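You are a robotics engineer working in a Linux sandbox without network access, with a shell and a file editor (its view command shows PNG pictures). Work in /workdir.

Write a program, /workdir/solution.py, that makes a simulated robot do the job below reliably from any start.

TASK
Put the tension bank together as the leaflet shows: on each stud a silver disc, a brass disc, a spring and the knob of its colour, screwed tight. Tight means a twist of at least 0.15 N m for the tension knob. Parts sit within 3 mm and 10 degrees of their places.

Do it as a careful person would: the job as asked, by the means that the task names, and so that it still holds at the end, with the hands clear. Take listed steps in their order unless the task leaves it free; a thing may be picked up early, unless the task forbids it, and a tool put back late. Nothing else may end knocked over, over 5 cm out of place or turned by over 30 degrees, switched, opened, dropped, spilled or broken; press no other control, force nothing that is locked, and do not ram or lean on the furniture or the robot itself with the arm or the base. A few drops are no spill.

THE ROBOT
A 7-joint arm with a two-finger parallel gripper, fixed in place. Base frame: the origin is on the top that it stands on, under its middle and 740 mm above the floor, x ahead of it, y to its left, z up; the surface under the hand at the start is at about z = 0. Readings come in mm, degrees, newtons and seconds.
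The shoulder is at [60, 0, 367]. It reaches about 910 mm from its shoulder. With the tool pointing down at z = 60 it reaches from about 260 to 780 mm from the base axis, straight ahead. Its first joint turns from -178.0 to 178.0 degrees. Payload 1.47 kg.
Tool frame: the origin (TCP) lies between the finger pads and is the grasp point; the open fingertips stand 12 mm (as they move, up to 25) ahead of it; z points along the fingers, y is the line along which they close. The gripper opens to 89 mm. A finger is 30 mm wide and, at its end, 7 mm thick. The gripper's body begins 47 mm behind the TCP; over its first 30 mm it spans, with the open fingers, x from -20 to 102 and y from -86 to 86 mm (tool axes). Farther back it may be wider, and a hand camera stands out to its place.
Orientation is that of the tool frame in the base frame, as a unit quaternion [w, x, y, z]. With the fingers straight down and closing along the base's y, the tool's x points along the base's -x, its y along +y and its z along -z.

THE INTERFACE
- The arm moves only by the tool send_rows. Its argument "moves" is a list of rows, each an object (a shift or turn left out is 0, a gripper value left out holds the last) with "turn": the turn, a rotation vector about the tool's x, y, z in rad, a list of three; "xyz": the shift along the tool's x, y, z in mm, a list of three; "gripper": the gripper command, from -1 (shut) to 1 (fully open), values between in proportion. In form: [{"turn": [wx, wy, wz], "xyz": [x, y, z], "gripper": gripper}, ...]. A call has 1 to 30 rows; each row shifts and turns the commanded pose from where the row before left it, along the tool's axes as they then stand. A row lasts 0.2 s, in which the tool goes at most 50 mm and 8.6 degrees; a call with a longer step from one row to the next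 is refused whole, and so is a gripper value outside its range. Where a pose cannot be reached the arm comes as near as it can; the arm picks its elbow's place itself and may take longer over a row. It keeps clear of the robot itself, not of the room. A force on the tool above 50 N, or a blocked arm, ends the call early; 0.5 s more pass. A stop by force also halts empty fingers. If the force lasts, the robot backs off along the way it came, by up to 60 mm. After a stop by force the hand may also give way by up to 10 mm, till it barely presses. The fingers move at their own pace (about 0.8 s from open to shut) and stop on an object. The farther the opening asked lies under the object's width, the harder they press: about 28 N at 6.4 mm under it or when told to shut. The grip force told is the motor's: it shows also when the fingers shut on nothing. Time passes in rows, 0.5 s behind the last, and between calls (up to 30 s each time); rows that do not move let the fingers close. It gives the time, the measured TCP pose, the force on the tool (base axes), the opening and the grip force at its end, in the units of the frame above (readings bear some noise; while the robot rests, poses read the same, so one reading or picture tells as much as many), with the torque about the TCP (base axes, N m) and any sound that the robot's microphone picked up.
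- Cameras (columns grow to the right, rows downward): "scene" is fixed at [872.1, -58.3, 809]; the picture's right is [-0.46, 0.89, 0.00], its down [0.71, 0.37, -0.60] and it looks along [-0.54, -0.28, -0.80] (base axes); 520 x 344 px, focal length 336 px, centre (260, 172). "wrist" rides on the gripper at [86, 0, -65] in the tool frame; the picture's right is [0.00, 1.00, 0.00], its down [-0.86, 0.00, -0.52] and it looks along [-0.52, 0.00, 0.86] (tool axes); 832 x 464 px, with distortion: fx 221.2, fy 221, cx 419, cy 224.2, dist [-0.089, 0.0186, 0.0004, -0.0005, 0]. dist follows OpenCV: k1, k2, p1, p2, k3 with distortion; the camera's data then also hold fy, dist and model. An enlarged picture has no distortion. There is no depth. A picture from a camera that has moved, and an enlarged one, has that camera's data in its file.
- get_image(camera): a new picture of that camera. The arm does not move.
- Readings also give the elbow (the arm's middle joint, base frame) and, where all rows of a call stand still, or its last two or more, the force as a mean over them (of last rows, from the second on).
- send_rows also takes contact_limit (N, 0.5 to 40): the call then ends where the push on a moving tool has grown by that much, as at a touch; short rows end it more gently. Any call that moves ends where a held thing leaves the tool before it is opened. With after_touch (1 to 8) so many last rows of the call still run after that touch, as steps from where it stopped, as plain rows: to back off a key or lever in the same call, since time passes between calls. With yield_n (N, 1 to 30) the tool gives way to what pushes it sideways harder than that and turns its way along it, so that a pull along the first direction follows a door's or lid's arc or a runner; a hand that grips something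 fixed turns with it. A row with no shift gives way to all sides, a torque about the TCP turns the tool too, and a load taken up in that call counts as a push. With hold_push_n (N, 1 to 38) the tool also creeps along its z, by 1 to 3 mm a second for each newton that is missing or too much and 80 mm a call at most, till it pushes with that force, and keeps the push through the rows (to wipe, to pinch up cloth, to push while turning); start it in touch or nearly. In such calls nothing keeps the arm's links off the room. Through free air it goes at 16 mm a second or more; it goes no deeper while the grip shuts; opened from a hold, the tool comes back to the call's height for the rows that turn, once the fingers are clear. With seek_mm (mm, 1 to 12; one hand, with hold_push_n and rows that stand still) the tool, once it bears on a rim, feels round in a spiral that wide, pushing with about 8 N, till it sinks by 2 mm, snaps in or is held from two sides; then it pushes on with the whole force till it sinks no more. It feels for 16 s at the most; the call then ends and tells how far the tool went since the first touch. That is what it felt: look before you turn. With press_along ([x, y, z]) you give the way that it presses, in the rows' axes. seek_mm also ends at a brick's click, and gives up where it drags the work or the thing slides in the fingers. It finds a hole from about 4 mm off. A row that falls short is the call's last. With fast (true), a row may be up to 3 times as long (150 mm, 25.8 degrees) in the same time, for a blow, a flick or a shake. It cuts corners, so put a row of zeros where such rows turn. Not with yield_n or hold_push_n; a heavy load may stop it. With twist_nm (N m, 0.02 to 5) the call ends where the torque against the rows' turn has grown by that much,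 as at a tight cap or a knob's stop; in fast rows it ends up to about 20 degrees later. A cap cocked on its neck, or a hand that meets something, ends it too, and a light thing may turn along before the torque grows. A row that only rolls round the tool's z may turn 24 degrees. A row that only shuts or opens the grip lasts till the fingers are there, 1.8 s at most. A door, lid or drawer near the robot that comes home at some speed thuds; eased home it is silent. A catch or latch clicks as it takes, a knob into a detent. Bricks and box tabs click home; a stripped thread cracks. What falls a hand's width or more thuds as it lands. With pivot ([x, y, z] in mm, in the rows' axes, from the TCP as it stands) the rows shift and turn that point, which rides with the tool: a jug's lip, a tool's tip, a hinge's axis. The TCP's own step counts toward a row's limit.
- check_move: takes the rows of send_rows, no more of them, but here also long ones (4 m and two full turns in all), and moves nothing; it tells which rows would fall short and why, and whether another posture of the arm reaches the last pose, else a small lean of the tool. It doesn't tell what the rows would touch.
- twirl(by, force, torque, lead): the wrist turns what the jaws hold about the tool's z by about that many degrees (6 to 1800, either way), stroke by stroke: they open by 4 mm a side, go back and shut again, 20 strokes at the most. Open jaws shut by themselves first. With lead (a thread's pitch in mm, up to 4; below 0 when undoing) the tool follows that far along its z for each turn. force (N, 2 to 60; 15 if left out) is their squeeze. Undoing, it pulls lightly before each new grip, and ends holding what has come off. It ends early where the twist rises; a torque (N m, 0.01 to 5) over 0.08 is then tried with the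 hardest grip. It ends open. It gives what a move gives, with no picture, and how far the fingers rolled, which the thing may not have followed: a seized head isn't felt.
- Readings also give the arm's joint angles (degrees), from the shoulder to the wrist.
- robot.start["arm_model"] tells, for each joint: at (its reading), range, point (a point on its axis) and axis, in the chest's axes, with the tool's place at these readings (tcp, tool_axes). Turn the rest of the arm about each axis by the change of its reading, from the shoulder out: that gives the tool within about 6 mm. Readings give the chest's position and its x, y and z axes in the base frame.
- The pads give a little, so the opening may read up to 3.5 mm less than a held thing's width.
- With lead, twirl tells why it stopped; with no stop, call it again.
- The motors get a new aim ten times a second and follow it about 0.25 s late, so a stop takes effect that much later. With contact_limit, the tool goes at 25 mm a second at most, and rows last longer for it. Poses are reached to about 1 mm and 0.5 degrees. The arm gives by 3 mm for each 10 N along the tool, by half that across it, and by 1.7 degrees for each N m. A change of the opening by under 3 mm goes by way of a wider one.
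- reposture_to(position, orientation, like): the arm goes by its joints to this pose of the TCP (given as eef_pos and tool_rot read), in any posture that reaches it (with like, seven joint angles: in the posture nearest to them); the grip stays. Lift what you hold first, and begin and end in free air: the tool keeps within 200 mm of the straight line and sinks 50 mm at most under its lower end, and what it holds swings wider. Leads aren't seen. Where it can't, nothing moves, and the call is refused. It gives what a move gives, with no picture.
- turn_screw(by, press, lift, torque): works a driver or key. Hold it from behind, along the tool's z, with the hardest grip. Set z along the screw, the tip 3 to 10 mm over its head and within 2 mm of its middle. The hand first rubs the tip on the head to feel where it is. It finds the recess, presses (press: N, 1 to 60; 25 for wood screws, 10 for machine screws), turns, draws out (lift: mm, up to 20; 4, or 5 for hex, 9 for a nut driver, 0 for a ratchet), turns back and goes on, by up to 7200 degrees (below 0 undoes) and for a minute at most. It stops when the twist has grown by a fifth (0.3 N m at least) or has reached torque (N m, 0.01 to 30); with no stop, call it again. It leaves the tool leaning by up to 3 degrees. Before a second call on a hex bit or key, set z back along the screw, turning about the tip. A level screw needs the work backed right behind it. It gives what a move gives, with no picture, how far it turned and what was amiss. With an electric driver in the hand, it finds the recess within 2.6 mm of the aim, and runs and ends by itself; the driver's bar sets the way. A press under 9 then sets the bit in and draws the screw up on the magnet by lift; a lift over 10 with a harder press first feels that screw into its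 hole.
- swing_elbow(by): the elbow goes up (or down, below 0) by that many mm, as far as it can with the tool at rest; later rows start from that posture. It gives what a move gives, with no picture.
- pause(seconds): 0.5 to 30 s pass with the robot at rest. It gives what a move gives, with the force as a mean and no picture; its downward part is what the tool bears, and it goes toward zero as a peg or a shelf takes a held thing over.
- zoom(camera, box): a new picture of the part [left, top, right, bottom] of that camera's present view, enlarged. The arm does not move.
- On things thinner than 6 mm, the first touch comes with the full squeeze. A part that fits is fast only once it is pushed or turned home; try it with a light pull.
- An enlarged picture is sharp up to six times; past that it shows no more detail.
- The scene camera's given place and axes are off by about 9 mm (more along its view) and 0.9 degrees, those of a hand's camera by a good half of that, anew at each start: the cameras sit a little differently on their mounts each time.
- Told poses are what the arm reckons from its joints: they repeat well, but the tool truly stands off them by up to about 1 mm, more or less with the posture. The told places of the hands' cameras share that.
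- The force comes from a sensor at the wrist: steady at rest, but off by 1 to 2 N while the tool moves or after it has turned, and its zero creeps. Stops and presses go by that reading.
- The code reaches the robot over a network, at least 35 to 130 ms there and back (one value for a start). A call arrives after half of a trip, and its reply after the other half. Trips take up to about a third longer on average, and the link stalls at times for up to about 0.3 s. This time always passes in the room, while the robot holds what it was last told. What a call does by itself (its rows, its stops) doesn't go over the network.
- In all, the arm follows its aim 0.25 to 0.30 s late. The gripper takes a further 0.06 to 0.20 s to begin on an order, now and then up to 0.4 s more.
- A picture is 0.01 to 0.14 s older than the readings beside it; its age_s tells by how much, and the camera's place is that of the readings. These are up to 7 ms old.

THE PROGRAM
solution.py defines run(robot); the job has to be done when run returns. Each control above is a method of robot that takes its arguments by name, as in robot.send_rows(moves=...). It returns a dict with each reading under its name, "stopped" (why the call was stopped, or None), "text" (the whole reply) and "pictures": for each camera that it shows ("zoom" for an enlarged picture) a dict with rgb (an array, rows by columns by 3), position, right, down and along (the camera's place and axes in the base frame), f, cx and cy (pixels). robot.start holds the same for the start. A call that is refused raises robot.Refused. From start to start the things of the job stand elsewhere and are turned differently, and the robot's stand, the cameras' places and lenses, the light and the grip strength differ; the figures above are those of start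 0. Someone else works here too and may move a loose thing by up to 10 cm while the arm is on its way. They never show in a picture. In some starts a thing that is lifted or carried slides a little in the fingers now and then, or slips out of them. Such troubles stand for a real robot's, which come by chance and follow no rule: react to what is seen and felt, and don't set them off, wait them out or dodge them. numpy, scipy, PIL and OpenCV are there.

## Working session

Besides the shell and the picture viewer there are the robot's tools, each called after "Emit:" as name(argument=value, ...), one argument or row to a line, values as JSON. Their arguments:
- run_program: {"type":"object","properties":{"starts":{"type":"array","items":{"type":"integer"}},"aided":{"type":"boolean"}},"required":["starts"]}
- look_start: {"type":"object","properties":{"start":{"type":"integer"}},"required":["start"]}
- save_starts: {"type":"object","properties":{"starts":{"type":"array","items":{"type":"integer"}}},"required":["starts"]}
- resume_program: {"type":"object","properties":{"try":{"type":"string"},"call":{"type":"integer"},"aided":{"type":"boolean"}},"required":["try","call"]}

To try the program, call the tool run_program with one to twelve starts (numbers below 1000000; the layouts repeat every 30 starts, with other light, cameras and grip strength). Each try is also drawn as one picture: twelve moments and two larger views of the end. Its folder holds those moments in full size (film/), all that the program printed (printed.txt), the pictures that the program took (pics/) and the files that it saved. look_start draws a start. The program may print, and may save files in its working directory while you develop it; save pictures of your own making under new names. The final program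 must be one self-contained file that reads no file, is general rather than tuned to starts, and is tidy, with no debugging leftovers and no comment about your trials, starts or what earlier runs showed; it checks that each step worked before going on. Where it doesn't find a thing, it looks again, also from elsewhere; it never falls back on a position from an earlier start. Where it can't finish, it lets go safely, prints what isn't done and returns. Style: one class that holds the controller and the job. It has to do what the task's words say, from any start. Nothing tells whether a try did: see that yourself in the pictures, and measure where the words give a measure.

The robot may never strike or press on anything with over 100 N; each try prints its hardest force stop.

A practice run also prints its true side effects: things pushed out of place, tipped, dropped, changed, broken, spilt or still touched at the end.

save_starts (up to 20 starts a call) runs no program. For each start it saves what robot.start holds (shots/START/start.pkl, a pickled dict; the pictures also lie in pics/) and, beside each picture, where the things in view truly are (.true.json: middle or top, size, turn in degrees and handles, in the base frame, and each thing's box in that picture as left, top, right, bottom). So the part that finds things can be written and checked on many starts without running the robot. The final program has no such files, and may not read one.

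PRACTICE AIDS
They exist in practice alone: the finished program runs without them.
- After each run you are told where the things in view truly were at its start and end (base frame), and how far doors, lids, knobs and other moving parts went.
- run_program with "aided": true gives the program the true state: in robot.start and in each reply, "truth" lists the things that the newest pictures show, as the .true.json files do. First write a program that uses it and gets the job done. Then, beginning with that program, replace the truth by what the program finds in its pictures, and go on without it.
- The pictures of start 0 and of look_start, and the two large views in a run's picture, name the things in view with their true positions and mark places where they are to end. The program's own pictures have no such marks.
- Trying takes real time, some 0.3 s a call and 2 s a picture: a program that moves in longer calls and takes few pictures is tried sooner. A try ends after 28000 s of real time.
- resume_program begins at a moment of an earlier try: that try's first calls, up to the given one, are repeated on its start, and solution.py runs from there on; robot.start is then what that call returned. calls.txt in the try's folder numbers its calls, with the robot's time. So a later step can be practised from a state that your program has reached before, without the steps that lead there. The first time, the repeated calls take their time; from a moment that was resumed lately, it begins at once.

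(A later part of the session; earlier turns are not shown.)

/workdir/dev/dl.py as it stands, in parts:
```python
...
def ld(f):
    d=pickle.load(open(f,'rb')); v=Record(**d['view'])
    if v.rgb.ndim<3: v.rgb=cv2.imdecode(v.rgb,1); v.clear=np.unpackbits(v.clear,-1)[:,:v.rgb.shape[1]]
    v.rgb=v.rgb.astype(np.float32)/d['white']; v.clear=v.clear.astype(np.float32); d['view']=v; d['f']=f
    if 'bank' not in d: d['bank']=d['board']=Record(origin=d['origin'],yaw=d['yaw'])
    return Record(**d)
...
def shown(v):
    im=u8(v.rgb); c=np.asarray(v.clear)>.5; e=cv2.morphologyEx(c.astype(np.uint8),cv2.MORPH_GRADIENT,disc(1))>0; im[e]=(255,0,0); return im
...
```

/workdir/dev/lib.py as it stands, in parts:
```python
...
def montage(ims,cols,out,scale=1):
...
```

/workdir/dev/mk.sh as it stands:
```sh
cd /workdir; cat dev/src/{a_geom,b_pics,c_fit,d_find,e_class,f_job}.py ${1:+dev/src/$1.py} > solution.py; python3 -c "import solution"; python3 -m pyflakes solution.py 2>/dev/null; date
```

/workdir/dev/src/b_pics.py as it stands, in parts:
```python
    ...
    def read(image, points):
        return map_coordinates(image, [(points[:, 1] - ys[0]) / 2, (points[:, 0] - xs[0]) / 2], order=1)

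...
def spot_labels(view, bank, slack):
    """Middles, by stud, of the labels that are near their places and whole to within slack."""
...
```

```bash
cd /workdir; cat dev/src/z_dev.py dev/dl.py dev/lg.sh dev/sub.py; ls runs; bash dev/mk.sh z_dev
```

```text
import pickle, time, traceback, sys
np.set_printoptions(precision=2,suppress=True,linewidth=200)
def log(*a):
    with open('log.txt','a') as f: print(*a,file=f)
def J(a,n=1): return '['+' '.join('%.*f'%(n,v) for v in np.ravel(a))+']'
def P(p): return '%s %s ax%s s%.2f'%(p.kind,J(p.centre),J(p.axis,2),p.score if hasattr(p,'score') else 0)
class Abort(Exception): pass
LIMIT=12
FITS=[]
_fit=fit_part
def fit_part(*a,**k):
    r=_fit(*a,**k); FITS.append(r); del FITS[:-20]; return r
class Spy:
    def __init__(s,r): s.r=r; s.start=r.start; s.truth=None; s.Refused=r.Refused; s.n=0; s.tq=[]
    def __getattr__(s,n):
        def f(**k):
            s.n+=1; t0=time.time()
            if s.n>1400: raise Abort()
            try: o=getattr(s.r,n)(**k)
            except Exception as e: log('REFUSED',n,str(e)[:300]); raise
            if o.get('pictures'): s.truth=o.get('truth')
            if n=='check_move':
                if 'every row' not in o['text']: log('  check',o['text'][:200])
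            elif 'eef_pos' in o:
                s.tq.append(o['wrist_torque'][2])
                x=' | '.join(l for l in o['text'].split('\n') if not l.startswith(('t:','eef_pos','tool_rot','force:','wrist_torque','gripper_width','finger_force','joint angles','elbow:','chest','joints allow','mean force')))
                log('  #%d %s t%.0f r%.1f'%(s.n,n,o['t'],time.time()-t0),J(o['eef_pos']),'q',J(o['joint angles'],0),'w%.1f'%o['gripper_width'],'F',J(o['force']),x.split('; the commanded')[0][:260])
            return o
        return f
class Dev(TensionBank):
    n=0; bad=0
    def near(s,p):
        if not s.robot.truth: return ''
        u=min(s.robot.truth,key=lambda u:np.linalg.norm(np.array(u['centre'])-p)); return 'TRUE %s d%s tilt %s'%(u['name'],J(np.array(u['centre'])-p),u.get('tilt'))
    def look(s,centre=None,half=45.):
        v=super().look(centre,half); s.n+=1; tag=sys._getframe(1).f_code.co_name
        d=dict(vars(v)); d['rgb']=np.clip(v.rgb*s.white+.5,0,255).astype(np.uint8); d['clear']=np.packbits(v.clear.astype(bool),-1)
        d['rgb']=cv2.imencode('.png',d['rgb'])[1]
        pickle.dump(dict(view=d,white=s.white,tag=tag,centre=centre,truth=s.robot.truth,board=s.board,bank=s.bank,pose=s.pose,q=s.reply['joint angles'],width=s.reply['gripper_width'],held=s.held and vars(s.held),stacks=s.stacks,parts=s.parts,leaflet=s.leaflet,call=s.robot.n,cam=(s.camera_origin,s.camera_axes)),open('v%03d.pkl'%s.n,'wb'))
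        log(' pic',s.n,tag,J(s.pose,0))
        return v
    def calibrate(s): super().calibrate(); log('BANK',J(s.bank.origin),'%.2f'%s.bank.yaw,J(s.camera_origin),'grip')
    def measure_leaflet(s): super().measure_leaflet(); log('LEAF',J(s.leaflet.origin),J([s.leaflet.yaw,s.leaflet.lean,s.leaflet.width]))
    def survey(s):
        super().survey(); log('SURVEY',' '.join(sorted(p.kind for p in s.parts)))
        for p in s.parts: log('   ',P(p))
    def examine(s,p): v=super().examine(p); log('A',P(p),s.near(p.centre)); return v
    def approach(s,p): r=super().approach(p); log('GRASP',P(p),J(r[0]),s.opening,r[1],s.near(p.centre)); return r
    def mount(s,k,i): log('MOUNT',k,i); return super().mount(k,i)
    def set_down(s): log('SETDOWN',P(s.held)); return super().set_down()
    def study_hold(s,v):
        b=P(s.held)
        try: super().study_hold(v)
        finally: log('HOLD',b,'->',P(s.held),J([f.score for f in FITS[-15:]],2),s.near(v.tool[0]+v.tool[1]@s.held.centre))
    def follow_bank(s,v,i):
        b=s.stud(i,0); n=sorted(spot_labels(v,s.bank,1.2)); r=super().follow_bank(v,i); log('SHIFT',r,n,J(s.stud(i,0)-b,2),'total',J(s.bank.origin-s.board.origin),'%.2f'%(s.bank.yaw-s.board.yaw)); return r
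    def feel_for_hole(s,l): n=s.robot.n; r=super().feel_for_hole(l); log('HOLE',s.held.kind,(s.robot.n-n+1)//3,r if r is None else J(r[:2],2)); return r
    def foot_on_stud(s,k,i): n=s.n; r=super().foot_on_stud(k,i); log('SITS',k,r and '%.1f'%(r-SHAPES[k].seat),'views',s.n-n,J([f.score for f in FITS[-2:]],2)); return r
    def felt_twist(s,p): n=len(s.robot.tq); r=super().felt_twist(p); log('TWIST %.2f'%r,J(s.robot.tq[n:],2),'grip %.0f'%0); return r
    def recover(s):
        log('SETBACK',traceback.format_exc().strip().split('\n')[-1]); s.bad+=1
        if s.bad>LIMIT: raise Abort()
        super().recover()
def run(robot):
    try: Dev(Spy(robot)).work()
    except Abort: print('ABORTED')
import sys; sys.path.insert(0,'/workdir/dev')
import lib, glob, pickle, time
from lib import montage
exec(''.join(open('/workdir/dev/src/%s.py'%n).read() for n in ('a_geom','b_pics','c_fit','d_find','e_class','f_job') if glob.glob('/workdir/dev/src/%s.py'%n)))
np.set_printoptions(precision=2,suppress=True,linewidth=200)
def ld(f):
    d=pickle.load(open(f,'rb')); v=Record(**d['view'])
    if v.rgb.ndim<3: v.rgb=cv2.imdecode(v.rgb,1); v.clear=np.unpackbits(v.clear,-1)[:,:v.rgb.shape[1]]
    v.rgb=v.rgb.astype(np.float32)/d['white']; v.clear=v.clear.astype(np.float32); d['view']=v; d['f']=f
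    if 'bank' not in d: d['bank']=d['board']=Record(origin=d['origin'],yaw=d['yaw'])
    return Record(**d)
def ctl(d):
    s=int(d.f.split('start')[1].split('/')[0]); c=TensionBank(Record(start=lib.start(s%30))); c.bank,c.board,c.stacks=d.bank,d.board,d.stacks
    c.parts=[Record(**p) if isinstance(p,dict) else p for p in d.parts]; c.leaflet=Record(**d.leaflet) if isinstance(d.leaflet,dict) else d.leaflet
    c.held=d.held and Record(**d.held); c.pose=d.pose; c.reply=dict(c.reply,**{'joint angles':d.q,'gripper_width':d.width}); c.camera_origin,c.camera_axes=d.cam
    return c
def u8(rgb,g=.75): return np.ascontiguousarray((255*np.clip(rgb/255,0,1)**g).astype(np.uint8))
def shown(v):
    im=u8(v.rgb); c=np.asarray(v.clear)>.5; e=cv2.morphologyEx(c.astype(np.uint8),cv2.MORPH_GRADIENT,disc(1))>0; im[e]=(255,0,0); return im
def draw(v,p,half=34,scale=3):
    pt=close_up(v,p.centre,p.kind,scale,half); im=u8(pt.rgb)
    pts,_,sh,_=outline(SHAPES[p.kind],p.centre[None],p.axis[None],v.origin)
    for x,y in project(pt,pts[0][sh[0]]): cv2.circle(im,(int(round(x)),int(round(y))),0,(255,0,0),1)
    return im
#!/bin/bash
d=$(ls -d /workdir/runs/* | tail -1); echo $d
sed -e 's/ rv \[[^]]*\]//; s/ mean force.*//; s/ st None//; s/; the commanded pose now.*//; s/ q \[[^]]*\]//; s/.name.: //g; s/, .foot_top_z.//g' $d/log.txt | cut -c1-${1:-330}
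import glob
def sub(f,a,b):
    f=glob.glob('/workdir/dev/src/%s*.py'%f)[0]
    s=open(f).read(); assert s.count(a)==1,(f,a,s.count(a)); open(f,'w').write(s.replace(a,b))
002_start1
004_start0
005_start21
006_start21
007_start21
008_start21
009_start21
010_start21
011_start29
012_start32
012_start35
012_start39
012_start44
012_start48
012_start53
012_start55
012_start56
013_start1
013_start21
014_start1
014_start12
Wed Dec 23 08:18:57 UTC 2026
```

Emit:
run_program(
  starts=[21,1,12],
  aided=true,
)

```text
start 21: the program ran to its end; ended at 948 s after 748 calls; force stops 0; side effects: none; picture: runs/015_start21/film.png
truly, at the start (base frame, mm): lower tension disc middle [250.0, 420.0, 19.0], turned 0.0 degrees; upper tension disc middle [640.0, 420.0, 19.0], turned 0.0 degrees; cone spring middle [484.0, 448.0, 16.0], turned -90.0 degrees; lower tension disc middle [185.0, 420.0, 19.0], turned 0.0 degrees; upper tension disc middle [705.0, 420.0, 19.0], turned 0.0 degrees; cone spring middle [113.0, 404.0, 16.0], turned 38.0 degrees; lower tension disc middle [250.0, 355.0, 19.0], turned 0.0 degrees; upper tension disc middle [640.0, 355.0, 19.0], turned 0.0 degrees; cone spring middle [513.0, 132.0, 8.0], turned -45.0 degrees; lower tension disc middle [185.0, 355.0, 19.0], turned 0.0 degrees; upper tension disc middle [705.0, 355.0, 19.0], turned 0.0 degrees; cone spring middle [469.0, 146.0, 16.0], turned -94.0 degrees; tension knob middle [678.0, 292.0, 16.0], turned -19.0 degrees; tension knob middle [654.0, 188.0, 16.0], turned -22.0 degrees; tension knob middle [753.0, 397.0, 16.0], turned 165.0 degrees; tension knob middle [390.0, 421.0, 16.0], turned -98.0 degrees
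truly, at the end (base frame, mm): lower tension disc middle [412.0, 335.0, 31.0], turned -24.0 degrees; upper tension disc middle [348.0, 334.0, 40.0], turned -55.0 degrees; cone spring middle [348.0, 334.0, 51.0], turned 163.0 degrees; lower tension disc middle [477.0, 335.0, 31.0], turned -36.0 degrees; upper tension disc middle [413.0, 334.0, 36.0], turned 27.0 degrees; cone spring middle [478.0, 336.0, 46.0], turned -6.0 degrees; lower tension disc middle [347.0, 335.0, 35.0], turned -73.0 degrees; upper tension disc middle [478.0, 335.0, 36.0], turned 6.0 degrees; cone spring middle [513.0, 132.0, 8.0], turned -45.0 degrees; lower tension disc middle [348.0, 335.0, 30.0], turned -35.0 degrees; upper tension disc middle [705.0, 355.0, 19.0], turned 0.0 degrees; cone spring middle [414.0, 336.0, 46.0], turned -69.0 degrees; tension knob middle [348.0, 335.0, 66.0], turned 98.0 degrees; tension knob middle [654.0, 188.0, 16.0], turned -22.0 degrees; tension knob middle [753.0, 397.0, 16.0], turned 165.0 degrees; tension knob middle [390.0, 421.0, 16.0], turned -98.0 degrees
Setback: a silver disc would not go on to its stud
Setback: found no free place for a silver disc
Setback: a silver disc would not go on to its stud
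Setback: found no free place for a silver disc
Setback: a silver disc would not go on to its stud
Setback: found no free place for a silver disc
Setback: a silver disc would not go on to its stud
Setback: found no free place for a silver disc
Setback: a silver disc would not go on to its stud
Setback: found no free place for a silver disc
Setback: a silver disc would not go on to its stud
Setback: found no free place for a silver disc
Setback: a silver disc would not go on to its stud
Setback: found no free place for a silver disc
Setback: a silver disc would not go on to its stud
Setback: found no free place for a silver disc
Setback: a silver disc would not go on to its stud
Setback: found no free place for a silver disc
Setback: a silver disc would not go on to its stud
Setback: found no free place for a silver disc
Setback: a brass disc is not on its stud
Setback: the yellow knob is not tight yet
Setback: the yellow knob is not tight yet
ABORTED

start 1: the program ran to its end; ended at 737 s after 588 calls; force stops 0; side effects: none; picture: runs/015_start1/film.png
truly, at the start (base frame, mm): lower tension disc middle [403.0, 191.0, 19.0], turned -45.0 degrees; upper tension disc middle [679.0, -85.0, 19.0], turned -45.0 degrees; cone spring middle [462.0, -139.0, 16.0], turned -3.0 degrees; lower tension disc middle [357.0, 237.0, 19.0], turned -45.0 degrees; upper tension disc middle [725.0, -131.0, 19.0], turned -45.0 degrees; cone spring middle [392.0, -132.0, 16.0], turned -141.0 degrees; lower tension disc middle [357.0, 145.0, 19.0], turned -45.0 degrees; upper tension disc middle [633.0, -131.0, 19.0], turned -45.0 degrees; cone spring middle [416.0, -57.0, 16.0], turned 147.0 degrees; lower tension disc middle [311.0, 191.0, 19.0],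 turned -45.0 degrees; upper tension disc middle [679.0, -177.0, 19.0], turned -45.0 degrees; cone spring middle [489.0, 100.0, 16.0], turned 124.0 degrees; tension knob middle [693.0, -266.0, 16.0], turned 78.0 degrees; tension knob middle [590.0, 21.0, 16.0], turned -83.0 degrees; tension knob middle [317.0, -98.0, 16.0], turned 20.0 degrees; tension knob middle [617.0, -240.0, 16.0], turned -140.0 degrees
truly, at the end (base frame, mm): lower tension disc middle [504.0, -30.0, 31.0], turned -79.0 degrees; upper tension disc middle [412.0, 61.0, 36.0], turned -30.0 degrees; cone spring middle [551.0, -76.0, 46.0], turned 14.0 degrees; lower tension disc middle [412.0, 62.0, 31.0], turned -71.0 degrees; upper tension disc middle [457.0, 16.0, 36.0], turned -33.0 degrees; cone spring middle [412.0, 63.0, 46.0], turned -103.0 degrees; lower tension disc middle [549.0, -76.0, 31.0], turned -84.0 degrees; upper tension disc middle [503.0, -30.0, 36.0], turned -37.0 degrees; cone spring middle [459.0, 16.0, 46.0], turned 159.0 degrees; lower tension disc middle [457.0, 16.0, 31.0], turned -78.0 degrees; upper tension disc middle [550.0, -76.0, 36.0], turned -37.0 degrees; cone spring middle [505.0, -30.0, 46.0], turned 107.0 degrees; tension knob middle [412.0, 62.0, 68.0], turned 114.0 degrees; tension knob middle [458.0, 16.0, 68.0], turned -86.0 degrees; tension knob middle [504.0, -30.0, 68.0], turned 39.0 degrees; tension knob middle [550.0, -76.0, 68.0], turned -125.0 degrees
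Setback: cannot see where the bank is
Setback: cannot see where the bank is
Setback: cannot see where the bank is
Setback: cannot see where the bank is
Setback: cannot see where the bank is
Setback: cannot see where the bank is
Setback: cannot see where the bank is
Setback: cannot see where the bank is
Setback: cannot see where the bank is
Setback: cannot see where the bank is
Setback: cannot see where the bank is
Setback: cannot see where the bank is
Not done: the yellow knob is not tight; the green knob is not tight; the red knob is not tight; the blue knob is not tight

start 12: the program ran to its end; ended at 1300 s after 542 calls; force stops 0; side effects: none; picture: runs/015_start12/film.png
truly, at the start (base frame, mm): lower tension disc middle [420.0, 450.0, 19.0], turned -90.0 degrees; upper tension disc middle [420.0, 60.0, 19.0], turned -90.0 degrees; cone spring middle [229.0, 147.0, 16.0], turned -12.0 degrees; lower tension disc middle [420.0, 515.0, 19.0], turned -90.0 degrees; upper tension disc middle [420.0, -5.0, 19.0], turned -90.0 degrees; cone spring middle [150.0, 439.0, 16.0], turned -143.0 degrees; lower tension disc middle [355.0, 450.0, 19.0], turned -90.0 degrees; upper tension disc middle [355.0, 60.0, 19.0], turned -90.0 degrees; cone spring middle [306.0, 483.0, 16.0], turned -80.0 degrees; lower tension disc middle [355.0, 515.0, 19.0], turned -90.0 degrees; upper tension disc middle [355.0, -5.0, 19.0], turned -90.0 degrees; cone spring middle [443.0, 576.0, 16.0], turned -78.0 degrees; tension knob middle [443.0, 241.0, 16.0], turned 171.0 degrees; tension knob middle [227.0, 384.0, 16.0], turned 89.0 degrees; tension knob middle [418.0, -88.0, 16.0], turned -7.0 degrees; tension knob middle [366.0, -102.0, 16.0],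 turned 54.0 degrees
truly, at the end (base frame, mm): lower tension disc middle [335.0, 222.0, 30.0], turned -144.0 degrees; upper tension disc middle [335.0, 352.0, 35.0], turned -6.0 degrees; cone spring middle [335.0, 158.0, 46.0], turned -27.0 degrees; lower tension disc middle [335.0, 352.0, 30.0], turned -46.0 degrees; upper tension disc middle [335.0, 287.0, 35.0], turned -93.0 degrees; cone spring middle [336.0, 353.0, 46.0], turned -151.0 degrees; lower tension disc middle [335.0, 157.0, 30.0], turned -124.0 degrees; upper tension disc middle [335.0, 157.0, 35.0], turned -76.0 degrees; cone spring middle [335.0, 288.0, 46.0], turned -100.0 degrees; lower tension disc middle [334.0, 288.0, 30.0], turned -150.0 degrees; upper tension disc middle [335.0, 222.0, 35.0], turned -66.0 degrees; cone spring middle [335.0, 223.0, 46.0], turned -74.0 degrees; tension knob middle [335.0, 352.0, 62.0], turned 158.0 degrees; tension knob middle [335.0, 287.0, 62.0], turned 35.0 degrees; tension knob middle [335.0, 222.0, 62.0], turned 19.0 degrees; tension knob middle [335.0, 157.0, 62.0], turned 98.0 degrees
Setback: a move ended early (the held thing left the tool; the commanded pose is now the measured one)
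The tension bank is assembled and tight.
```

```bash
cd /workdir; grep -v '^  #' runs/015_start21/log.txt | cut -c1-230 | sed -n 1,90p
```

```text
 pic 1 calibrate [403 274 215 38 5]
 pic 2 calibrate [417 287 198 39 0]
 pic 3 calibrate [301 353 126 -52 5]
 pic 4 calibrate [505 337 126 -28 5]
 pic 5 calibrate [375 253 100 38 25]
 pic 6 calibrate [436 300 142 38 -20]
 pic 7 calibrate [353 249 126 108 5]
 pic 8 calibrate [595 263 126 132 5]
BANK [444.9 335.9 0.0] 0.03 [83.9 2.3 -64.5] grip
 pic 9 measure_leaflet [442 318 314 90 50]
LEAF [84.0 157.4 0.0] [-2.1 28.5 428.0]
 pic 10 scan [156 352 217 74 20]
 pic 11 scan [397 317 232 43 10]
 pic 12 scan [644 444 232 5 10]
 pic 13 scan [634 135 232 13 10]
 pic 14 scan [388 126 232 21 10]
 pic 15 scan [179 132 239 47 0]
SURVEY blue brass brass brass green red silver silver silver silver spring spring spring spring yellow yellow
    blue [391.2 421.2 16.0] ax[-0.00 -0.00 1.00] s0.72
    silver [185.4 354.8 18.5] ax[-0.00 0.00 1.00] s0.70
    silver [250.7 354.8 18.5] ax[0.00 0.00 1.00] s0.67
    silver [250.6 420.2 18.5] ax[0.00 0.00 1.00] s0.70
    silver [185.4 419.9 18.5] ax[0.00 -0.00 1.00] s0.69
    spring [486.5 448.5 16.0] ax[-0.00 0.00 1.00] s0.69
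    spring [113.2 404.2 16.0] ax[0.00 0.00 1.00] s0.50
    yellow [679.3 292.2 16.0] ax[-0.00 0.00 1.00] s0.78
    brass [640.9 355.7 18.4] ax[-0.00 0.00 1.00] s0.62
    green [655.7 188.0 16.0] ax[-0.00 0.00 1.00] s0.63
    spring [514.1 132.7 8.0] ax[0.00 0.00 1.00] s0.50
    spring [469.9 146.8 16.0] ax[0.00 0.00 1.00] s0.56
    brass [640.9 420.4 22.5] ax[0.09 0.08 0.99] s0.66
    brass [705.2 420.3 22.5] ax[-0.05 0.15 0.99] s0.65
    red [752.6 397.1 16.0] ax[0.00 0.00 1.00] s0.66
    yellow [703.4 352.7 21.6] ax[0.13 -0.63 0.76] s0.61
MOUNT silver 0
 pic 16 examine [165 302 120 71 5]
A silver [184.5 354.4 18.5] ax[0.00 0.00 1.00] s0.70 TRUE lower tension disc d[0.5 0.6 0.5] tilt 0
GRASP silver [184.5 354.4 18.5] ax[0.00 0.00 1.00] s0.70 [184.0 353.0 35.0 70.9 4.8] 50 True TRUE lower tension disc d[0.5 0.6 0.5] tilt 0
 pic 17 pick [184 353 73 71 5]
GRASP silver [184.7 354.9 18.5] ax[0.00 0.00 1.00] s0.70 [184.2 353.5 35.0 70.9 4.8] 50 False TRUE lower tension disc d[0.3 0.1 0.5] tilt 0
 pic 18 thread_on [346 334 124 49 5]
HOLD silver [0.7 -0.0 16.8] ax[0.08 -0.00 -1.00] s0.00 -> silver [0.7 -0.1 16.3] ax[0.08 -0.02 -1.00] s0.00 [0.51 0.29 0.31 0.14 0.18 0.48 0.28 0.10 0.14 0.20 0.45 0.27 0.11 0.16 0.19] TRUE lower tension disc d[0.7 -0.6 0.1] tilt 
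SHIFT True [0, 1, 2] [-0.75 -0.45 0.00] total [-0.7 -0.4 0.0] 0.00
HOLE silver 1 [0.00 0.00]
 pic 19 foot_on_stud [345 334 124 49 5]
SITS silver 0.3 views 1 [0.45 0.45]
MOUNT silver 1
 pic 20 examine [225 370 120 65 5]
A silver [249.5 419.9 18.5] ax[0.00 0.00 1.00] s0.70 TRUE lower tension disc d[0.5 0.1 0.5] tilt 0
GRASP silver [249.5 419.9 18.5] ax[0.00 0.00 1.00] s0.70 [248.8 418.4 36.0 65.5 5.1] 50 True TRUE lower tension disc d[0.5 0.1 0.5] tilt 0
 pic 21 pick [249 418 74 65 5]
GRASP silver [249.7 420.0 18.5] ax[0.00 0.00 1.00] s0.70 [249.0 418.5 36.0 65.5 5.1] 50 False TRUE lower tension disc d[0.3 0.0 0.5] tilt 0
 pic 22 thread_on [410 335 125 44 5]
HOLD silver [-0.4 0.0 17.5] ax[0.09 -0.00 -1.00] s0.00 -> silver [-0.5 -0.0 17.3] ax[0.09 -0.01 -1.00] s0.00 [0.58 0.37 0.38 0.23 0.18 0.55 0.37 0.36 0.18 0.18 0.52 0.35 0.35 0.21 0.13] TRUE lower tension disc d[0.5 -0.4 -0.3] til
SHIFT True [1, 2] [0.39 -0.03 0.00] total [-0.4 -0.5 0.0] 0.00
HOLE silver 2 [-1.00 -0.50]
 pic 23 foot_on_stud [411 335 125 44 5]
SITS silver 0.5 views 1 [0.40 0.40]
MOUNT silver 2
 pic 24 examine [166 366 120 73 5]
A silver [185.1 419.5 18.5] ax[0.00 0.00 1.00] s0.69 TRUE lower tension disc d[-0.1 0.5 0.5] tilt 0
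GRASP silver [185.1 419.5 18.5] ax[0.00 0.00 1.00] s0.69 [184.6 417.8 36.0 73.4 5.3] 50 True TRUE lower tension disc d[-0.1 0.5 0.5] tilt 0
 pic 25 pick [185 418 74 73 5]
GRASP silver [184.8 419.7 18.5] ax[0.00 0.00 1.00] s0.69 [184.3 418.1 36.0 73.4 5.3] 50 False TRUE lower tension disc d[0.2 0.3 0.5] tilt 0
 pic 26 thread_on [475 334 124 39 5]
HOLD silver [0.2 0.0 17.4] ax[0.09 0.00 -1.00] s0.00 -> silver [-0.1 -0.0 17.4] ax[0.09 0.01 -1.00] s0.00 [0.54 0.34 0.34 0.23 0.18 0.52 0.34 0.32 0.21 0.19 0.50 0.33 0.28 0.19 0.12] TRUE lower tension disc d[0.7 -0.4 -0.1] tilt 0
SHIFT True [3] [0.46 0.21 0.00] total [0.1 -0.3 0.0] 0.00
HOLE silver 1 [0.00 0.00]
 pic 27 foot_on_stud [476 335 125 39 5]
SITS silver 1.5 views 1 [0.39 0.39]
MOUNT silver 3
 pic 28 examine [222 306 121 61 5]
A silver [249.8 355.0 18.5] ax[0.00 0.00 1.00] s0.67 TRUE lower tension disc d[0.2 -0.0 0.5] tilt 0
GRASP silver [249.8 355.0 18.5] ax[0.00 0.00 1.00] s0.67 [249.1 353.7 35.0 61.5 5.0] 50 True TRUE lower tension disc d[0.2 -0.0 0.5] tilt 0
 pic 29 pick [249 354 73 61 5]
GRASP silver [249.7 354.8 18.5] ax[0.00 0.00 1.00] s0.67 [249.0 353.5 35.0 61.5 5.0] 50 False TRUE lower tension disc d[0.3 0.2 0.5] tilt 0
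 pic 30 thread_on [541 336 124 35 5]
HOLD silver [0.1 0.0 16.5] ax[0.09 0.00 -1.00] s0.00 -> silver [-0.1 -0.0 16.3] ax[0.09 0.00 -1.00] s0.00 [0.62 0.42 0.40 0.25 0.20 0.59 0.41 0.38 0.24 0.17 0.56 0.37 0.37 0.23 0.01] TRUE lower tension disc d[0.8 -0.6 0.1] tilt 1
 pic 31 follow_bank [443 305 211 38 -10]
SHIFT False [] [2.05 0.29 0.00] total [2.1 0.1 0.0] -0.03
 pic 32 thread_on [543 336 124 35 5]
HOLD silver [-0.1 -0.0 16.3] ax[0.09 0.00 -1.00] s0.00 -> silver [-0.2 -0.0 16.4] ax[0.10 0.00 -1.00] s0.00 [0.63 0.42 0.40 0.25 0.19 0.60 0.41 0.39 0.23 0.20 0.57 0.39 0.38 0.22 0.09] TRUE lower tension disc d[0.7 -1.5 0.3] tilt 
 pic 33 follow_bank [446 306 211 38 -10]
SHIFT False [] [1.67 1.98 0.00] total [3.8 1.1 0.0] 0.55
 pic 34 thread_on [545 337 123 35 6]
HOLD silver [-0.2 -0.0 16.4] ax[0.10 0.00 -1.00] s0.00 -> silver [-0.3 -0.1 16.4] ax[0.10 0.00 -1.00] s0.00 [0.63 0.42 0.43 0.24 0.22 0.60 0.41 0.41 0.25 0.22 0.57 0.40 0.39 0.24 0.11] TRUE lower tension disc d[1.1 -0.0 1.5] tilt 
 pic 35 follow_bank [448 307 211 38 -10]
SHIFT False [] [-0.67 0.02 0.00] total [3.1 2.1 0.0] -0.03
 pic 36 thread_on [544 337 123 35 6]
HOLD silver [-0.3 -0.1 16.4] ax[0.10 0.00 -1.00] s0.00 -> silver [-0.3 -0.1 16.4] ax[0.10 0.01 -0.99] s0.00 [0.63 0.42 0.41 0.25 0.23 0.59 0.41 0.39 0.24 0.23 0.56 0.40 0.37 0.23 0.13] TRUE lower tension disc d[1.2 0.3 1.1] tilt 1
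```

```bash
cd /workdir; for s in 1 12; do echo == $s; grep -E '^(SHIFT|HOLE|SITS|TWIST|SETB|REFUSED|SETDOWN|BANK|LEAF|SURVEY)' runs/015_start$s/log.txt | cut -c1-150 | head -75; done
```

```text
== 1
BANK [481.0 -7.5 0.0] -45.13 [83.5 -5.5 -63.7] grip
LEAF [-18.8 158.5 0.0] [1.9 28.6 428.0]
SURVEY blue brass brass brass brass green red silver silver silver silver spring spring spring spring yellow
SHIFT True [0, 1, 2] [-0.36 -0.58 0.00] total [-0.4 -0.6 0.0] 0.00
HOLE silver 1 [0.00 0.00]
SITS silver 0.3 views 1 [0.41 0.41]
SHIFT True [1, 2] [-0.16 0.41 0.00] total [-0.5 -0.2 0.0] 0.00
HOLE silver 1 [0.00 0.00]
SITS silver 1.0 views 1 [0.35 0.35]
SHIFT True [2, 3] [0.17 -0.01 0.00] total [-0.3 -0.2 0.0] 0.00
HOLE silver 1 [0.00 0.00]
SITS silver 0.9 views 1 [0.39 0.39]
SHIFT True [3] [0.36 0.16 0.00] total [0.0 -0.0 0.0] 0.00
HOLE silver 3 [-1.25 -0.25]
SITS silver 2.2 views 1 [0.34 0.34]
SHIFT True [0, 1, 2] [-0.37 -0.16 0.00] total [-0.4 -0.2 0.0] 0.00
HOLE brass 2 [-1.00 0.50]
SITS brass -0.3 views 1 [0.60 0.59]
SHIFT True [1, 2] [-0.08 0.34 0.00] total [-0.4 0.2 0.0] 0.00
HOLE brass 4 [-0.75 -1.25]
SITS brass -0.4 views 1 [0.59 0.59]
SHIFT True [2, 3] [-0.07 -0.36 0.00] total [-0.5 -0.2 0.0] 0.00
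HOLE brass 1 [0.00 0.00]
SITS brass -0.3 views 1 [0.60 0.59]
SHIFT True [3] [0.35 0.35 0.00] total [-0.2 0.2 0.0] 0.00
HOLE brass 1 [0.00 0.00]
SITS brass -0.3 views 1 [0.60 0.60]
SHIFT True [0, 1, 2] [-0.42 -0.33 0.00] total [-0.6 -0.2 0.0] 0.00
HOLE spring 1 [0.00 0.00]
SITS spring -0.1 views 1 [0.55 0.55]
SHIFT True [1, 2] [0.74 0.16 0.00] total [0.2 -0.0 0.0] 0.00
HOLE spring 1 [0.00 0.00]
SITS spring -0.1 views 1 [0.51 0.51]
SHIFT True [2, 3] [-0.83 -0.19 0.00] total [-0.7 -0.2 0.0] 0.00
HOLE spring 1 [0.00 0.00]
SITS spring -1.8 views 1 [0.50 0.50]
SHIFT True [3] [-0.18 -0.11 0.00] total [-0.8 -0.3 0.0] 0.00
HOLE spring 1 [0.00 0.00]
SITS spring -0.2 views 1 [0.45 0.45]
SHIFT True [0, 1, 2] [0.02 0.58 0.00] total [-0.8 0.3 0.0] 0.00
HOLE yellow 8 [-1.50 -1.25]
SITS yellow 6.0 views 1 [0.62 0.65]
SHIFT False [] [0.00 0.00 0.00] total [-0.8 0.3 0.0] 0.00
SHIFT False [] [0.00 0.00 0.00] total [-0.8 0.3 0.0] 0.00
SHIFT False [] [0.00 0.00 0.00] total [-0.8 0.3 0.0] 0.00
SETBACK <run_path>.Setback: cannot see where the bank is
SHIFT False [] [0.00 0.00 0.00] total [-0.8 0.3 0.0] 0.00
SHIFT False [] [0.00 0.00 0.00] total [-0.8 0.3 0.0] 0.00
SHIFT False [] [0.00 0.00 0.00] total [-0.8 0.3 0.0] 0.00
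SETBACK <run_path>.Setback: cannot see where the bank is
SHIFT False [] [0.00 0.00 0.00] total [-0.8 0.3 0.0] 0.00
SHIFT False [] [0.00 0.00 0.00] total [-0.8 0.3 0.0] 0.00
SHIFT False [] [0.00 0.00 0.00] total [-0.8 0.3 0.0] 0.00
SETBACK <run_path>.Setback: cannot see where the bank is
SHIFT True [1, 2] [0.44 -0.27 0.00] total [-0.4 -0.0 0.0] 0.00
HOLE green 2 [-1.00 0.25]
SITS green 5.9 views 1 [0.58 0.60]
SHIFT False [] [0.00 0.00 0.00] total [-0.4 -0.0 0.0] 0.00
SHIFT False [] [0.00 0.00 0.00] total [-0.4 -0.0 0.0] 0.00
SHIFT False [] [0.00 0.00 0.00] total [-0.4 -0.0 0.0] 0.00
SETBACK <run_path>.Setback: cannot see where the bank is
SHIFT False [] [0.00 0.00 0.00] total [-0.4 -0.0 0.0] 0.00
SHIFT False [] [0.00 0.00 0.00] total [-0.4 -0.0 0.0] 0.00
SHIFT False [] [0.00 0.00 0.00] total [-0.4 -0.0 0.0] 0.00
SETBACK <run_path>.Setback: cannot see where the bank is
SHIFT False [] [0.00 0.00 0.00] total [-0.4 -0.0 0.0] 0.00
SHIFT False [] [0.00 0.00 0.00] total [-0.4 -0.0 0.0] 0.00
SHIFT False [] [0.00 0.00 0.00] total [-0.4 -0.0 0.0] 0.00
SETBACK <run_path>.Setback: cannot see where the bank is
SHIFT True [2, 3] [0.09 0.05 0.00] total [-0.3 0.0 0.0] 0.00
HOLE red 1 [0.00 0.00]
SITS red 5.9 views 1 [0.65 0.68]
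SHIFT False [] [0.00 0.00 0.00] total [-0.3 0.0 0.0] 0.00
SHIFT False [] [0.00 0.00 0.00] total [-0.3 0.0 0.0] 0.00
SHIFT False [] [0.00 0.00 0.00] total [-0.3 0.0 0.0] 0.00
== 12
BANK [335.0 255.2 0.0] -90.05 [81.1 0.7 -63.7] grip
LEAF [-2.7 155.3 0.0] [-0.3 28.8 428.0]
SURVEY blue brass brass brass brass green red silver silver silver silver spring spring spring spring yellow
SHIFT True [0] [-0.24 -0.34 0.00] total [-0.2 -0.3 0.0] 0.00
HOLE silver 1 [0.00 0.00]
SITS silver 0.2 views 1 [0.36 0.36]
SHIFT True [0, 2, 3] [-0.27 0.92 0.00] total [-0.5 0.6 0.0] 0.00
HOLE silver 3 [0.25 -1.25]
SITS silver -0.2 views 1 [0.35 0.35]
SHIFT True [0, 3] [-0.04 -0.81 0.00] total [-0.6 -0.2 0.0] 0.00
HOLE silver 2 [-1.00 -0.25]
SITS silver 0.4 views 1 [0.38 0.38]
SHIFT True [1, 2, 3] [0.28 0.00 0.00] total [-0.3 -0.2 0.0] 0.00
HOLE silver 12 None
SHIFT True [1, 2, 3] [-0.23 -0.25 0.00] total [-0.5 -0.5 0.0] 0.00
HOLE silver 2 [-1.00 -0.25]
SITS silver -0.2 views 1 [0.36 0.36]
SHIFT True [0] [0.25 0.73 0.00] total [-0.2 0.3 0.0] 0.00
HOLE brass 1 [0.00 0.00]
SITS brass -0.6 views 1 [0.60 0.59]
SHIFT True [0, 2, 3] [-0.55 -0.21 0.00] total [-0.8 0.1 0.0] 0.00
HOLE brass 2 [-1.00 0.50]
SITS brass -0.4 views 1 [0.61 0.60]
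SHIFT True [0, 3] [0.22 -0.05 0.00] total [-0.6 -0.0 0.0] 0.00
HOLE brass 1 [0.00 0.00]
SITS brass -0.2 views 1 [0.60 0.59]
SHIFT True [1, 2] [-0.48 0.04 0.00] total [-1.0 0.0 0.0] 0.00
HOLE brass 1 [0.00 0.00]
SITS brass -0.7 views 1 [0.62 0.62]
SHIFT True [0] [0.63 -0.26 0.00] total [-0.4 -0.2 0.0] 0.00
HOLE spring 1 [0.00 0.00]
SITS spring -0.3 views 1 [0.54 0.54]
SHIFT True [0] [-0.17 -0.08 0.00] total [-0.6 -0.3 0.0] 0.00
HOLE spring 1 [0.00 0.00]
SITS spring -0.2 views 1 [0.45 0.45]
SHIFT True [0, 1] [0.35 0.30 0.00] total [-0.2 -0.0 0.0] 0.00
HOLE spring 1 [0.00 0.00]
SITS spring -0.1 views 1 [0.47 0.47]
SHIFT True [1, 2, 3] [0.66 -0.31 0.00] total [0.4 -0.3 0.0] 0.00
HOLE spring 1 [0.00 0.00]
SITS spring -0.1 views 1 [0.50 0.50]
SHIFT True [0] [-1.20 0.07 0.00] total [-0.8 -0.3 0.0] 0.00
HOLE yellow 1 [0.00 0.00]
SITS yellow 5.2 views 1 [0.64 0.67]
SHIFT True [0] [0.75 0.49 0.00] total [-0.0 0.2 0.0] 0.00
SITS yellow 5.2 views 1 [0.70 0.73]
TWIST 0.22 [-0.01 -0.06 0.18 0.23 -0.02] grip 0
SITS yellow 1.0 views 1 [0.62 0.62]
SHIFT True [1] [-0.07 -0.56 0.00] total [-0.1 -0.3 0.0] 0.00
HOLE green 4 [-1.75 0.00]
SITS green 5.6 views 1 [0.57 0.60]
SHIFT True [1] [0.38 0.35 0.00] total [0.3 0.0 0.0] 0.00
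SITS green 5.3 views 1 [0.64 0.67]
TWIST 0.24 [0.00 -0.04 0.16 0.22 0.17 0.12 0.14 0.09 0.11 0.18 0.20 0.27 0.00] grip 0
SITS green -0.1 views 1 [0.52 0.51]
SHIFT True [2] [-1.28 -0.44 0.00] total [-1.0 -0.4 0.0] 0.00
HOLE red 1 [0.00 0.00]
SITS red 5.1 views 1 [0.67 0.71]
SHIFT True [2] [1.48 -0.02 0.00] total [0.5 -0.4 0.0] 0.00
SITS red 5.3 views 1 [0.73 0.76]
TWIST 0.26 [0.00 0.00 0.20 0.15 0.23 0.28 0.00] grip 0
SITS red -0.0 views 1 [0.62 0.61]
SETBACK <run_path>.Setback: a move ended early (the held thing left the tool; the commanded pose is now the measured one)
SHIFT True [3] [-0.37 -0.12 0.00] total [0.1 -0.5 0.0] 0.00
HOLE blue 1 [0.00 0.00]
SITS blue 5.9 views 1 [0.62 0.65]
SHIFT True [3] [0.37 0.26 0.00] total [0.5 -0.3 0.0] 0.00
SITS blue 5.3 views 1 [0.68 0.71]
TWIST 0.26 [0.00 0.03 0.24 0.27 0.00] grip 0
SITS blue -0.1 views 1 [0.56 0.55]
```

```bash
cd /workdir; export OMP_NUM_THREADS=1 OPENBLAS_NUM_THREADS=1; grep -nE 'pic .* tighten' runs/015_start1/log.txt | head -3; grep -nE 'pic .* tighten' runs/015_start12/log.txt | head -3; grep -n -B42 'HOLE silver 12' runs/015_start12/log.txt | cut -c1-250
```

```text
445: pic 68 tighten [411 62 127 80 0]
450: pic 70 tighten [411 62 127 80 0]
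455: pic 72 tighten [411 62 127 80 -0]
463: pic 69 tighten [335 353 127 122 -0]
519: pic 76 tighten [335 288 127 116 -0]
574: pic 83 tighten [334 223 126 109 -0]
155-  #120 send_rows t173 r1.8 [353.2 448.8 43.4] q [55 39 1 116 -1 20 1] w31.6 F [-0.2 -0.2 -0.4] 
156-  #121 send_rows t175 r1.8 [353.7 448.5 119.8] q [55 28 2 118 -1 29 0] w30.7 F [-0.5 0.2 -0.3] 
157-  #122 reposture_to t177 r2.7 [332.6 156.9 123.6] q [31 -3 -2 164 -9 15 39] w30.7 F [-0.4 -0.2 -0.2] 
158- pic 30 thread_on [333 157 124 -0 5]
159-HOLD silver [-0.1 0.0 16.1] ax[0.08 -0.00 -1.00] s0.00 -> silver [-0.4 0.8 13.6] ax[0.08 0.00 -1.00] s0.00 [0.49 0.28 0.29 0.16 0.17 0.46 0.22 0.28 0.13 0.05 0.44 0.25 0.12 0.02 0.23] TRUE lower tension disc d[0.6 0.9 -0.1] tilt 1
160-SHIFT True [1, 2, 3] [0.28 0.00 0.00] total [-0.3 -0.2 0.0] 0.00
161-  #125 send_rows t179 r2.0 [334.0 158.7 86.6] q [31 7 -3 163 -17 6 45] w30.7 F [-0.4 0.1 0.2] 
162-  #126 send_rows t181 r2.9 [333.9 158.7 81.3] q [32 9 -4 162 -18 5 46] w30.7 F [-0.7 -0.5 0.0] stopped in row 6: the force on the tool changed by as much as was asked
163-  #127 send_rows t182 r2.6 [334.2 158.7 85.6] q [31 7 -4 163 -17 6 45] w30.7 F [0.2 -0.2 -0.2] 
164-  #128 send_rows t183 r1.5 [334.0 157.5 87.7] q [33 7 -5 163 -19 6 47] w30.7 F [-0.1 -0.3 -0.3] 
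165-  #129 send_rows t185 r2.8 [333.3 157.4 82.0] q [33 8 -6 163 -21 5 48] w30.7 F [0.1 0.3 -0.1] stopped in row 7: the force on the tool changed by as much as was asked
166-  #130 send_rows t186 r1.5 [333.0 157.0 85.3] q [33 7 -6 163 -21 5 48] w30.7 F [-0.3 0.0 0.0] 
167-  #131 send_rows t187 r1.1 [335.1 157.7 86.4] q [31 7 -3 163 -17 6 44] w30.7 F [0.0 0.1 0.5] 
168-  #132 send_rows t189 r2.9 [334.9 158.0 82.2] q [31 8 -4 162 -18 5 45] w30.7 F [-0.5 -0.2 0.3] stopped in row 6: the force on the tool changed by as much as was asked
169-  #133 send_rows t190 r2.0 [335.5 158.3 86.4] q [31 7 -3 162 -17 6 44] w30.7 F [0.0 -0.3 -0.7] 
170-  #134 send_rows t191 r1.2 [333.2 159.1 87.2] q [31 7 -3 163 -17 6 45] w30.7 F [-0.1 -0.3 -0.9] 
171-  #135 send_rows t193 r4.1 [333.0 158.4 80.8] q [34 9 -6 162 -21 5 49] w30.7 F [0.3 -0.2 0.0] stopped in row 6: the force on the tool changed by as much as was asked
172-  #136 send_rows t194 r1.9 [332.9 158.4 85.1] q [32 8 -4 163 -18 5 46] w30.7 F [0.4 0.1 -0.2] 
173-  #137 send_rows t195 r1.2 [334.2 160.7 88.1] q [31 7 -3 162 -17 7 45] w30.7 F [0.0 0.4 0.0] 
174-  #138 send_rows t197 r3.0 [334.6 160.4 82.9] q [31 8 -4 162 -18 5 46] w30.7 F [0.0 0.3 0.4] stopped in row 5: the force on the tool changed by as much as was asked
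175-  #139 send_rows t198 r1.1 [334.4 160.0 87.1] q [31 7 -3 162 -17 6 45] w30.7 F [0.2 0.0 -0.1] 
176-  #140 send_rows t199 r2.3 [334.6 156.0 86.6] q [30 7 -3 163 -17 6 44] w30.7 F [0.0 0.1 -0.2] 
177-  #141 send_rows t201 r3.5 [334.8 157.0 82.6] q [31 8 -4 162 -18 5 45] w30.7 F [-0.1 0.3 -0.2] stopped in row 6: the force on the tool changed by as much as was asked
178-  #142 send_rows t202 r1.9 [334.9 156.1 86.5] q [32 7 -5 163 -20 6 47] w30.7 F [0.2 -0.1 0.1] 
179-  #143 send_rows t203 r2.0 [332.5 159.2 86.6] q [32 7 -5 163 -20 6 48] w30.7 F [-0.1 0.1 0.0] 
180-  #144 send_rows t204 r1.9 [333.3 160.6 82.9] q [32 8 -4 162 -18 5 47] w30.7 F [0.0 0.0 0.4] stopped in row 5: the force on the tool changed by as much as was asked
181-  #145 send_rows t206 r2.3 [333.0 160.3 86.9] q [31 7 -3 163 -17 6 46] w30.7 F [0.3 0.1 -0.2] 
182-  #146 send_rows t207 r1.7 [331.3 157.3 86.9] q [32 7 -5 163 -20 6 48] w30.7 F [0.2 -0.3 -0.1] 
183-  #147 send_rows t209 r4.0 [332.8 158.0 81.3] q [33 8 -6 162 -22 5 49] w30.7 F [0.5 0.4 -0.1] stopped in row 7: the force on the tool changed by as much as was asked
184-  #148 send_rows t210 r1.7 [332.1 158.0 85.5] q [32 7 -5 163 -21 5 48] w30.7 F [-0.2 0.0 0.0] 
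185-  #149 send_rows t211 r1.5 [335.7 159.4 86.7] q [30 7 -2 162 -17 6 45] w30.7 F [-0.4 0.0 0.0] 
186-  #150 send_rows t212 r3.1 [335.4 159.2 82.7] q [31 8 -3 162 -18 6 46] w30.7 F [-0.3 0.1 0.9] stopped in row 5: the force on the tool changed by as much as was asked
187-  #151 send_rows t214 r2.9 [335.1 159.0 86.7] q [30 7 -2 162 -17 6 45] w30.7 F [0.3 -0.2 -0.2] 
188-  #152 send_rows t215 r1.3 [333.5 156.2 86.5] q [32 7 -4 163 -20 6 48] w30.7 F [0.1 0.0 -0.2] 
189-  #153 send_rows t216 r4.1 [333.4 157.1 81.8] q [32 8 -5 162 -22 5 48] w30.7 F [-0.1 0.2 0.5] stopped in row 6: the force on the tool changed by as much as was asked
190-  #154 send_rows t218 r2.0 [333.1 155.3 85.7] q [30 7 -3 163 -18 6 45] w30.7 F [0.1 -0.2 0.5] 
191-  #155 send_rows t219 r1.2 [332.1 158.5 86.5] q [30 7 -3 163 -18 6 46] w30.7 F [-0.1 -0.3 0.3] 
192-  #156 send_rows t220 r3.6 [332.2 159.0 82.0] q [31 8 -4 163 -19 5 47] w30.7 F [0.0 0.2 0.1] stopped in row 6: the force on the tool changed by as much as was asked
193-  #157 send_rows t221 r1.8 [332.1 158.7 86.4] q [30 7 -3 163 -18 6 46] w30.7 F [0.4 -0.4 -0.2] 
194-  #158 send_rows t222 r1.7 [331.3 156.6 87.3] q [30 6 -2 163 -18 6 45] w30.7 F [0.2 -0.1 -0.4] 
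195-  #159 send_rows t224 r3.9 [332.4 157.1 82.3] q [31 8 -4 163 -19 5 46] w30.7 F [0.0 0.4 0.3] stopped in row 6: the force on the tool changed by as much as was asked
196-  #160 send_rows t225 r3.3 [331.7 156.4 85.4] q [32 7 -5 163 -21 6 48] w30.7 F [-0.2 0.3 -0.3] 
197:HOLE silver 12 None
```

```bash
cd /workdir; export OMP_NUM_THREADS=1 OPENBLAS_NUM_THREADS=1; cat > /tmp/a.py <<'E'
exec(open('dev/dl.py').read())
ims=[]
for f in ['015_start21/v030','015_start21/v026','015_start1/v068','015_start12/v069','015_start12/v030','015_start21/v031']:
    d=ld('runs/%s.pkl'%f); ims.append(shown(d.view)); print(f,d.view.rgb.shape,spot_labels(d.view,d.bank,1.2).keys(),spot_labels(d.view,d.bank,2.8).keys())
montage(ims,2,'dev/m.png',0.9)
E
python3 /tmp/a.py; sed -n 197,215p runs/015_start12/log.txt | cut -c1-220
```

```text
015_start21/v030 (461, 832, 3) dict_keys([]) dict_keys([])
015_start21/v026 (461, 832, 3) dict_keys([3]) dict_keys([3])
015_start1/v068 (461, 832, 3) dict_keys([]) dict_keys([])
015_start12/v069 (461, 832, 3) dict_keys([0]) dict_keys([0])
015_start12/v030 (461, 832, 3) dict_keys([1, 2, 3]) dict_keys([1, 2, 3])
015_start21/v031 (464, 832, 3) dict_keys([3]) dict_keys([0, 1, 2, 3])
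HOLE silver 12 None
  #161 send_rows t227 r1.7 [332.3 157.1 120.5] q [30 -2 -0 164 -12 14 41] w30.7 F [-0.3 0.1 -0.2] 
  #162 reposture_to t228 r1.0 [333.7 158.3 121.0] q [30 -2 -0 163 -9 15 39] w30.7 F [-0.2 -0.2 -0.2] 
 pic 31 thread_on [334 158 121 -0 4]
HOLD silver [-0.4 0.8 13.6] ax[0.08 0.00 -1.00] s0.00 -> silver [-0.4 0.8 13.5] ax[0.08 0.00 -1.00] s0.00 [0.54 0.32 0.15 0.20 0.18 0.51 0.33 0.15 0.18 0.17 0.48 0.31 0.14 0.14 0.04] TRUE lower tension disc d[0.6 0.5 0.5
SHIFT True [1, 2, 3] [-0.23 -0.25 0.00] total [-0.5 -0.5 0.0] 0.00
  #165 send_rows t230 r2.2 [333.5 158.0 86.9] q [30 7 -2 163 -14 6 42] w30.7 F [-0.1 0.1 0.1] 
  #166 send_rows t232 r3.5 [334.3 158.3 81.4] q [31 9 -3 162 -15 5 43] w30.7 F [-0.3 -0.7 -0.5] stopped in row 6: the force on the tool changed by as much as was asked
  #167 send_rows t233 r1.9 [334.5 158.7 85.7] q [32 8 -4 162 -16 7 44] w30.7 F [-0.2 -0.1 -0.4] 
  #168 send_rows t234 r1.2 [332.1 158.0 86.4] q [32 7 -4 163 -16 7 44] w30.7 F [-0.4 -0.2 -0.2] 
  #169 send_rows t236 r4.2 [332.8 157.9 78.6] q [33 9 -6 163 -18 4 46] w30.7 F [2.1 1.6 0.5] 
HOLE silver 2 [-1.00 -0.25]
  #170 send_rows t238 r8.1 [333.0 157.8 66.0] q [35 13 -8 162 -19 2 47] w30.7 F [1.4 1.0 -0.7] stopped in row 6: the force on the tool changed by as much as was asked
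  #171 send_rows t240 r2.7 [332.2 157.2 66.3] q [35 13 -8 162 -19 2 47] w46.1 F [-0.1 -0.1 -0.1] 
  #172 send_rows t241 r1.0 [332.7 157.5 121.1] q [30 -2 -0 164 -9 15 39] w46.1 F [0.1 0.0 0.0] 
 pic 32 foot_on_stud [334 158 121 -0 4]
SITS silver -0.2 views 1 [0.36 0.36]
MOUNT brass 0
  #174 reposture_to t243 r1.2 [366.3 53.6 121.2] q [12 -4 -2 166 0 13 -0] w46.1 F [-0.3 0.0 0.3] 
```

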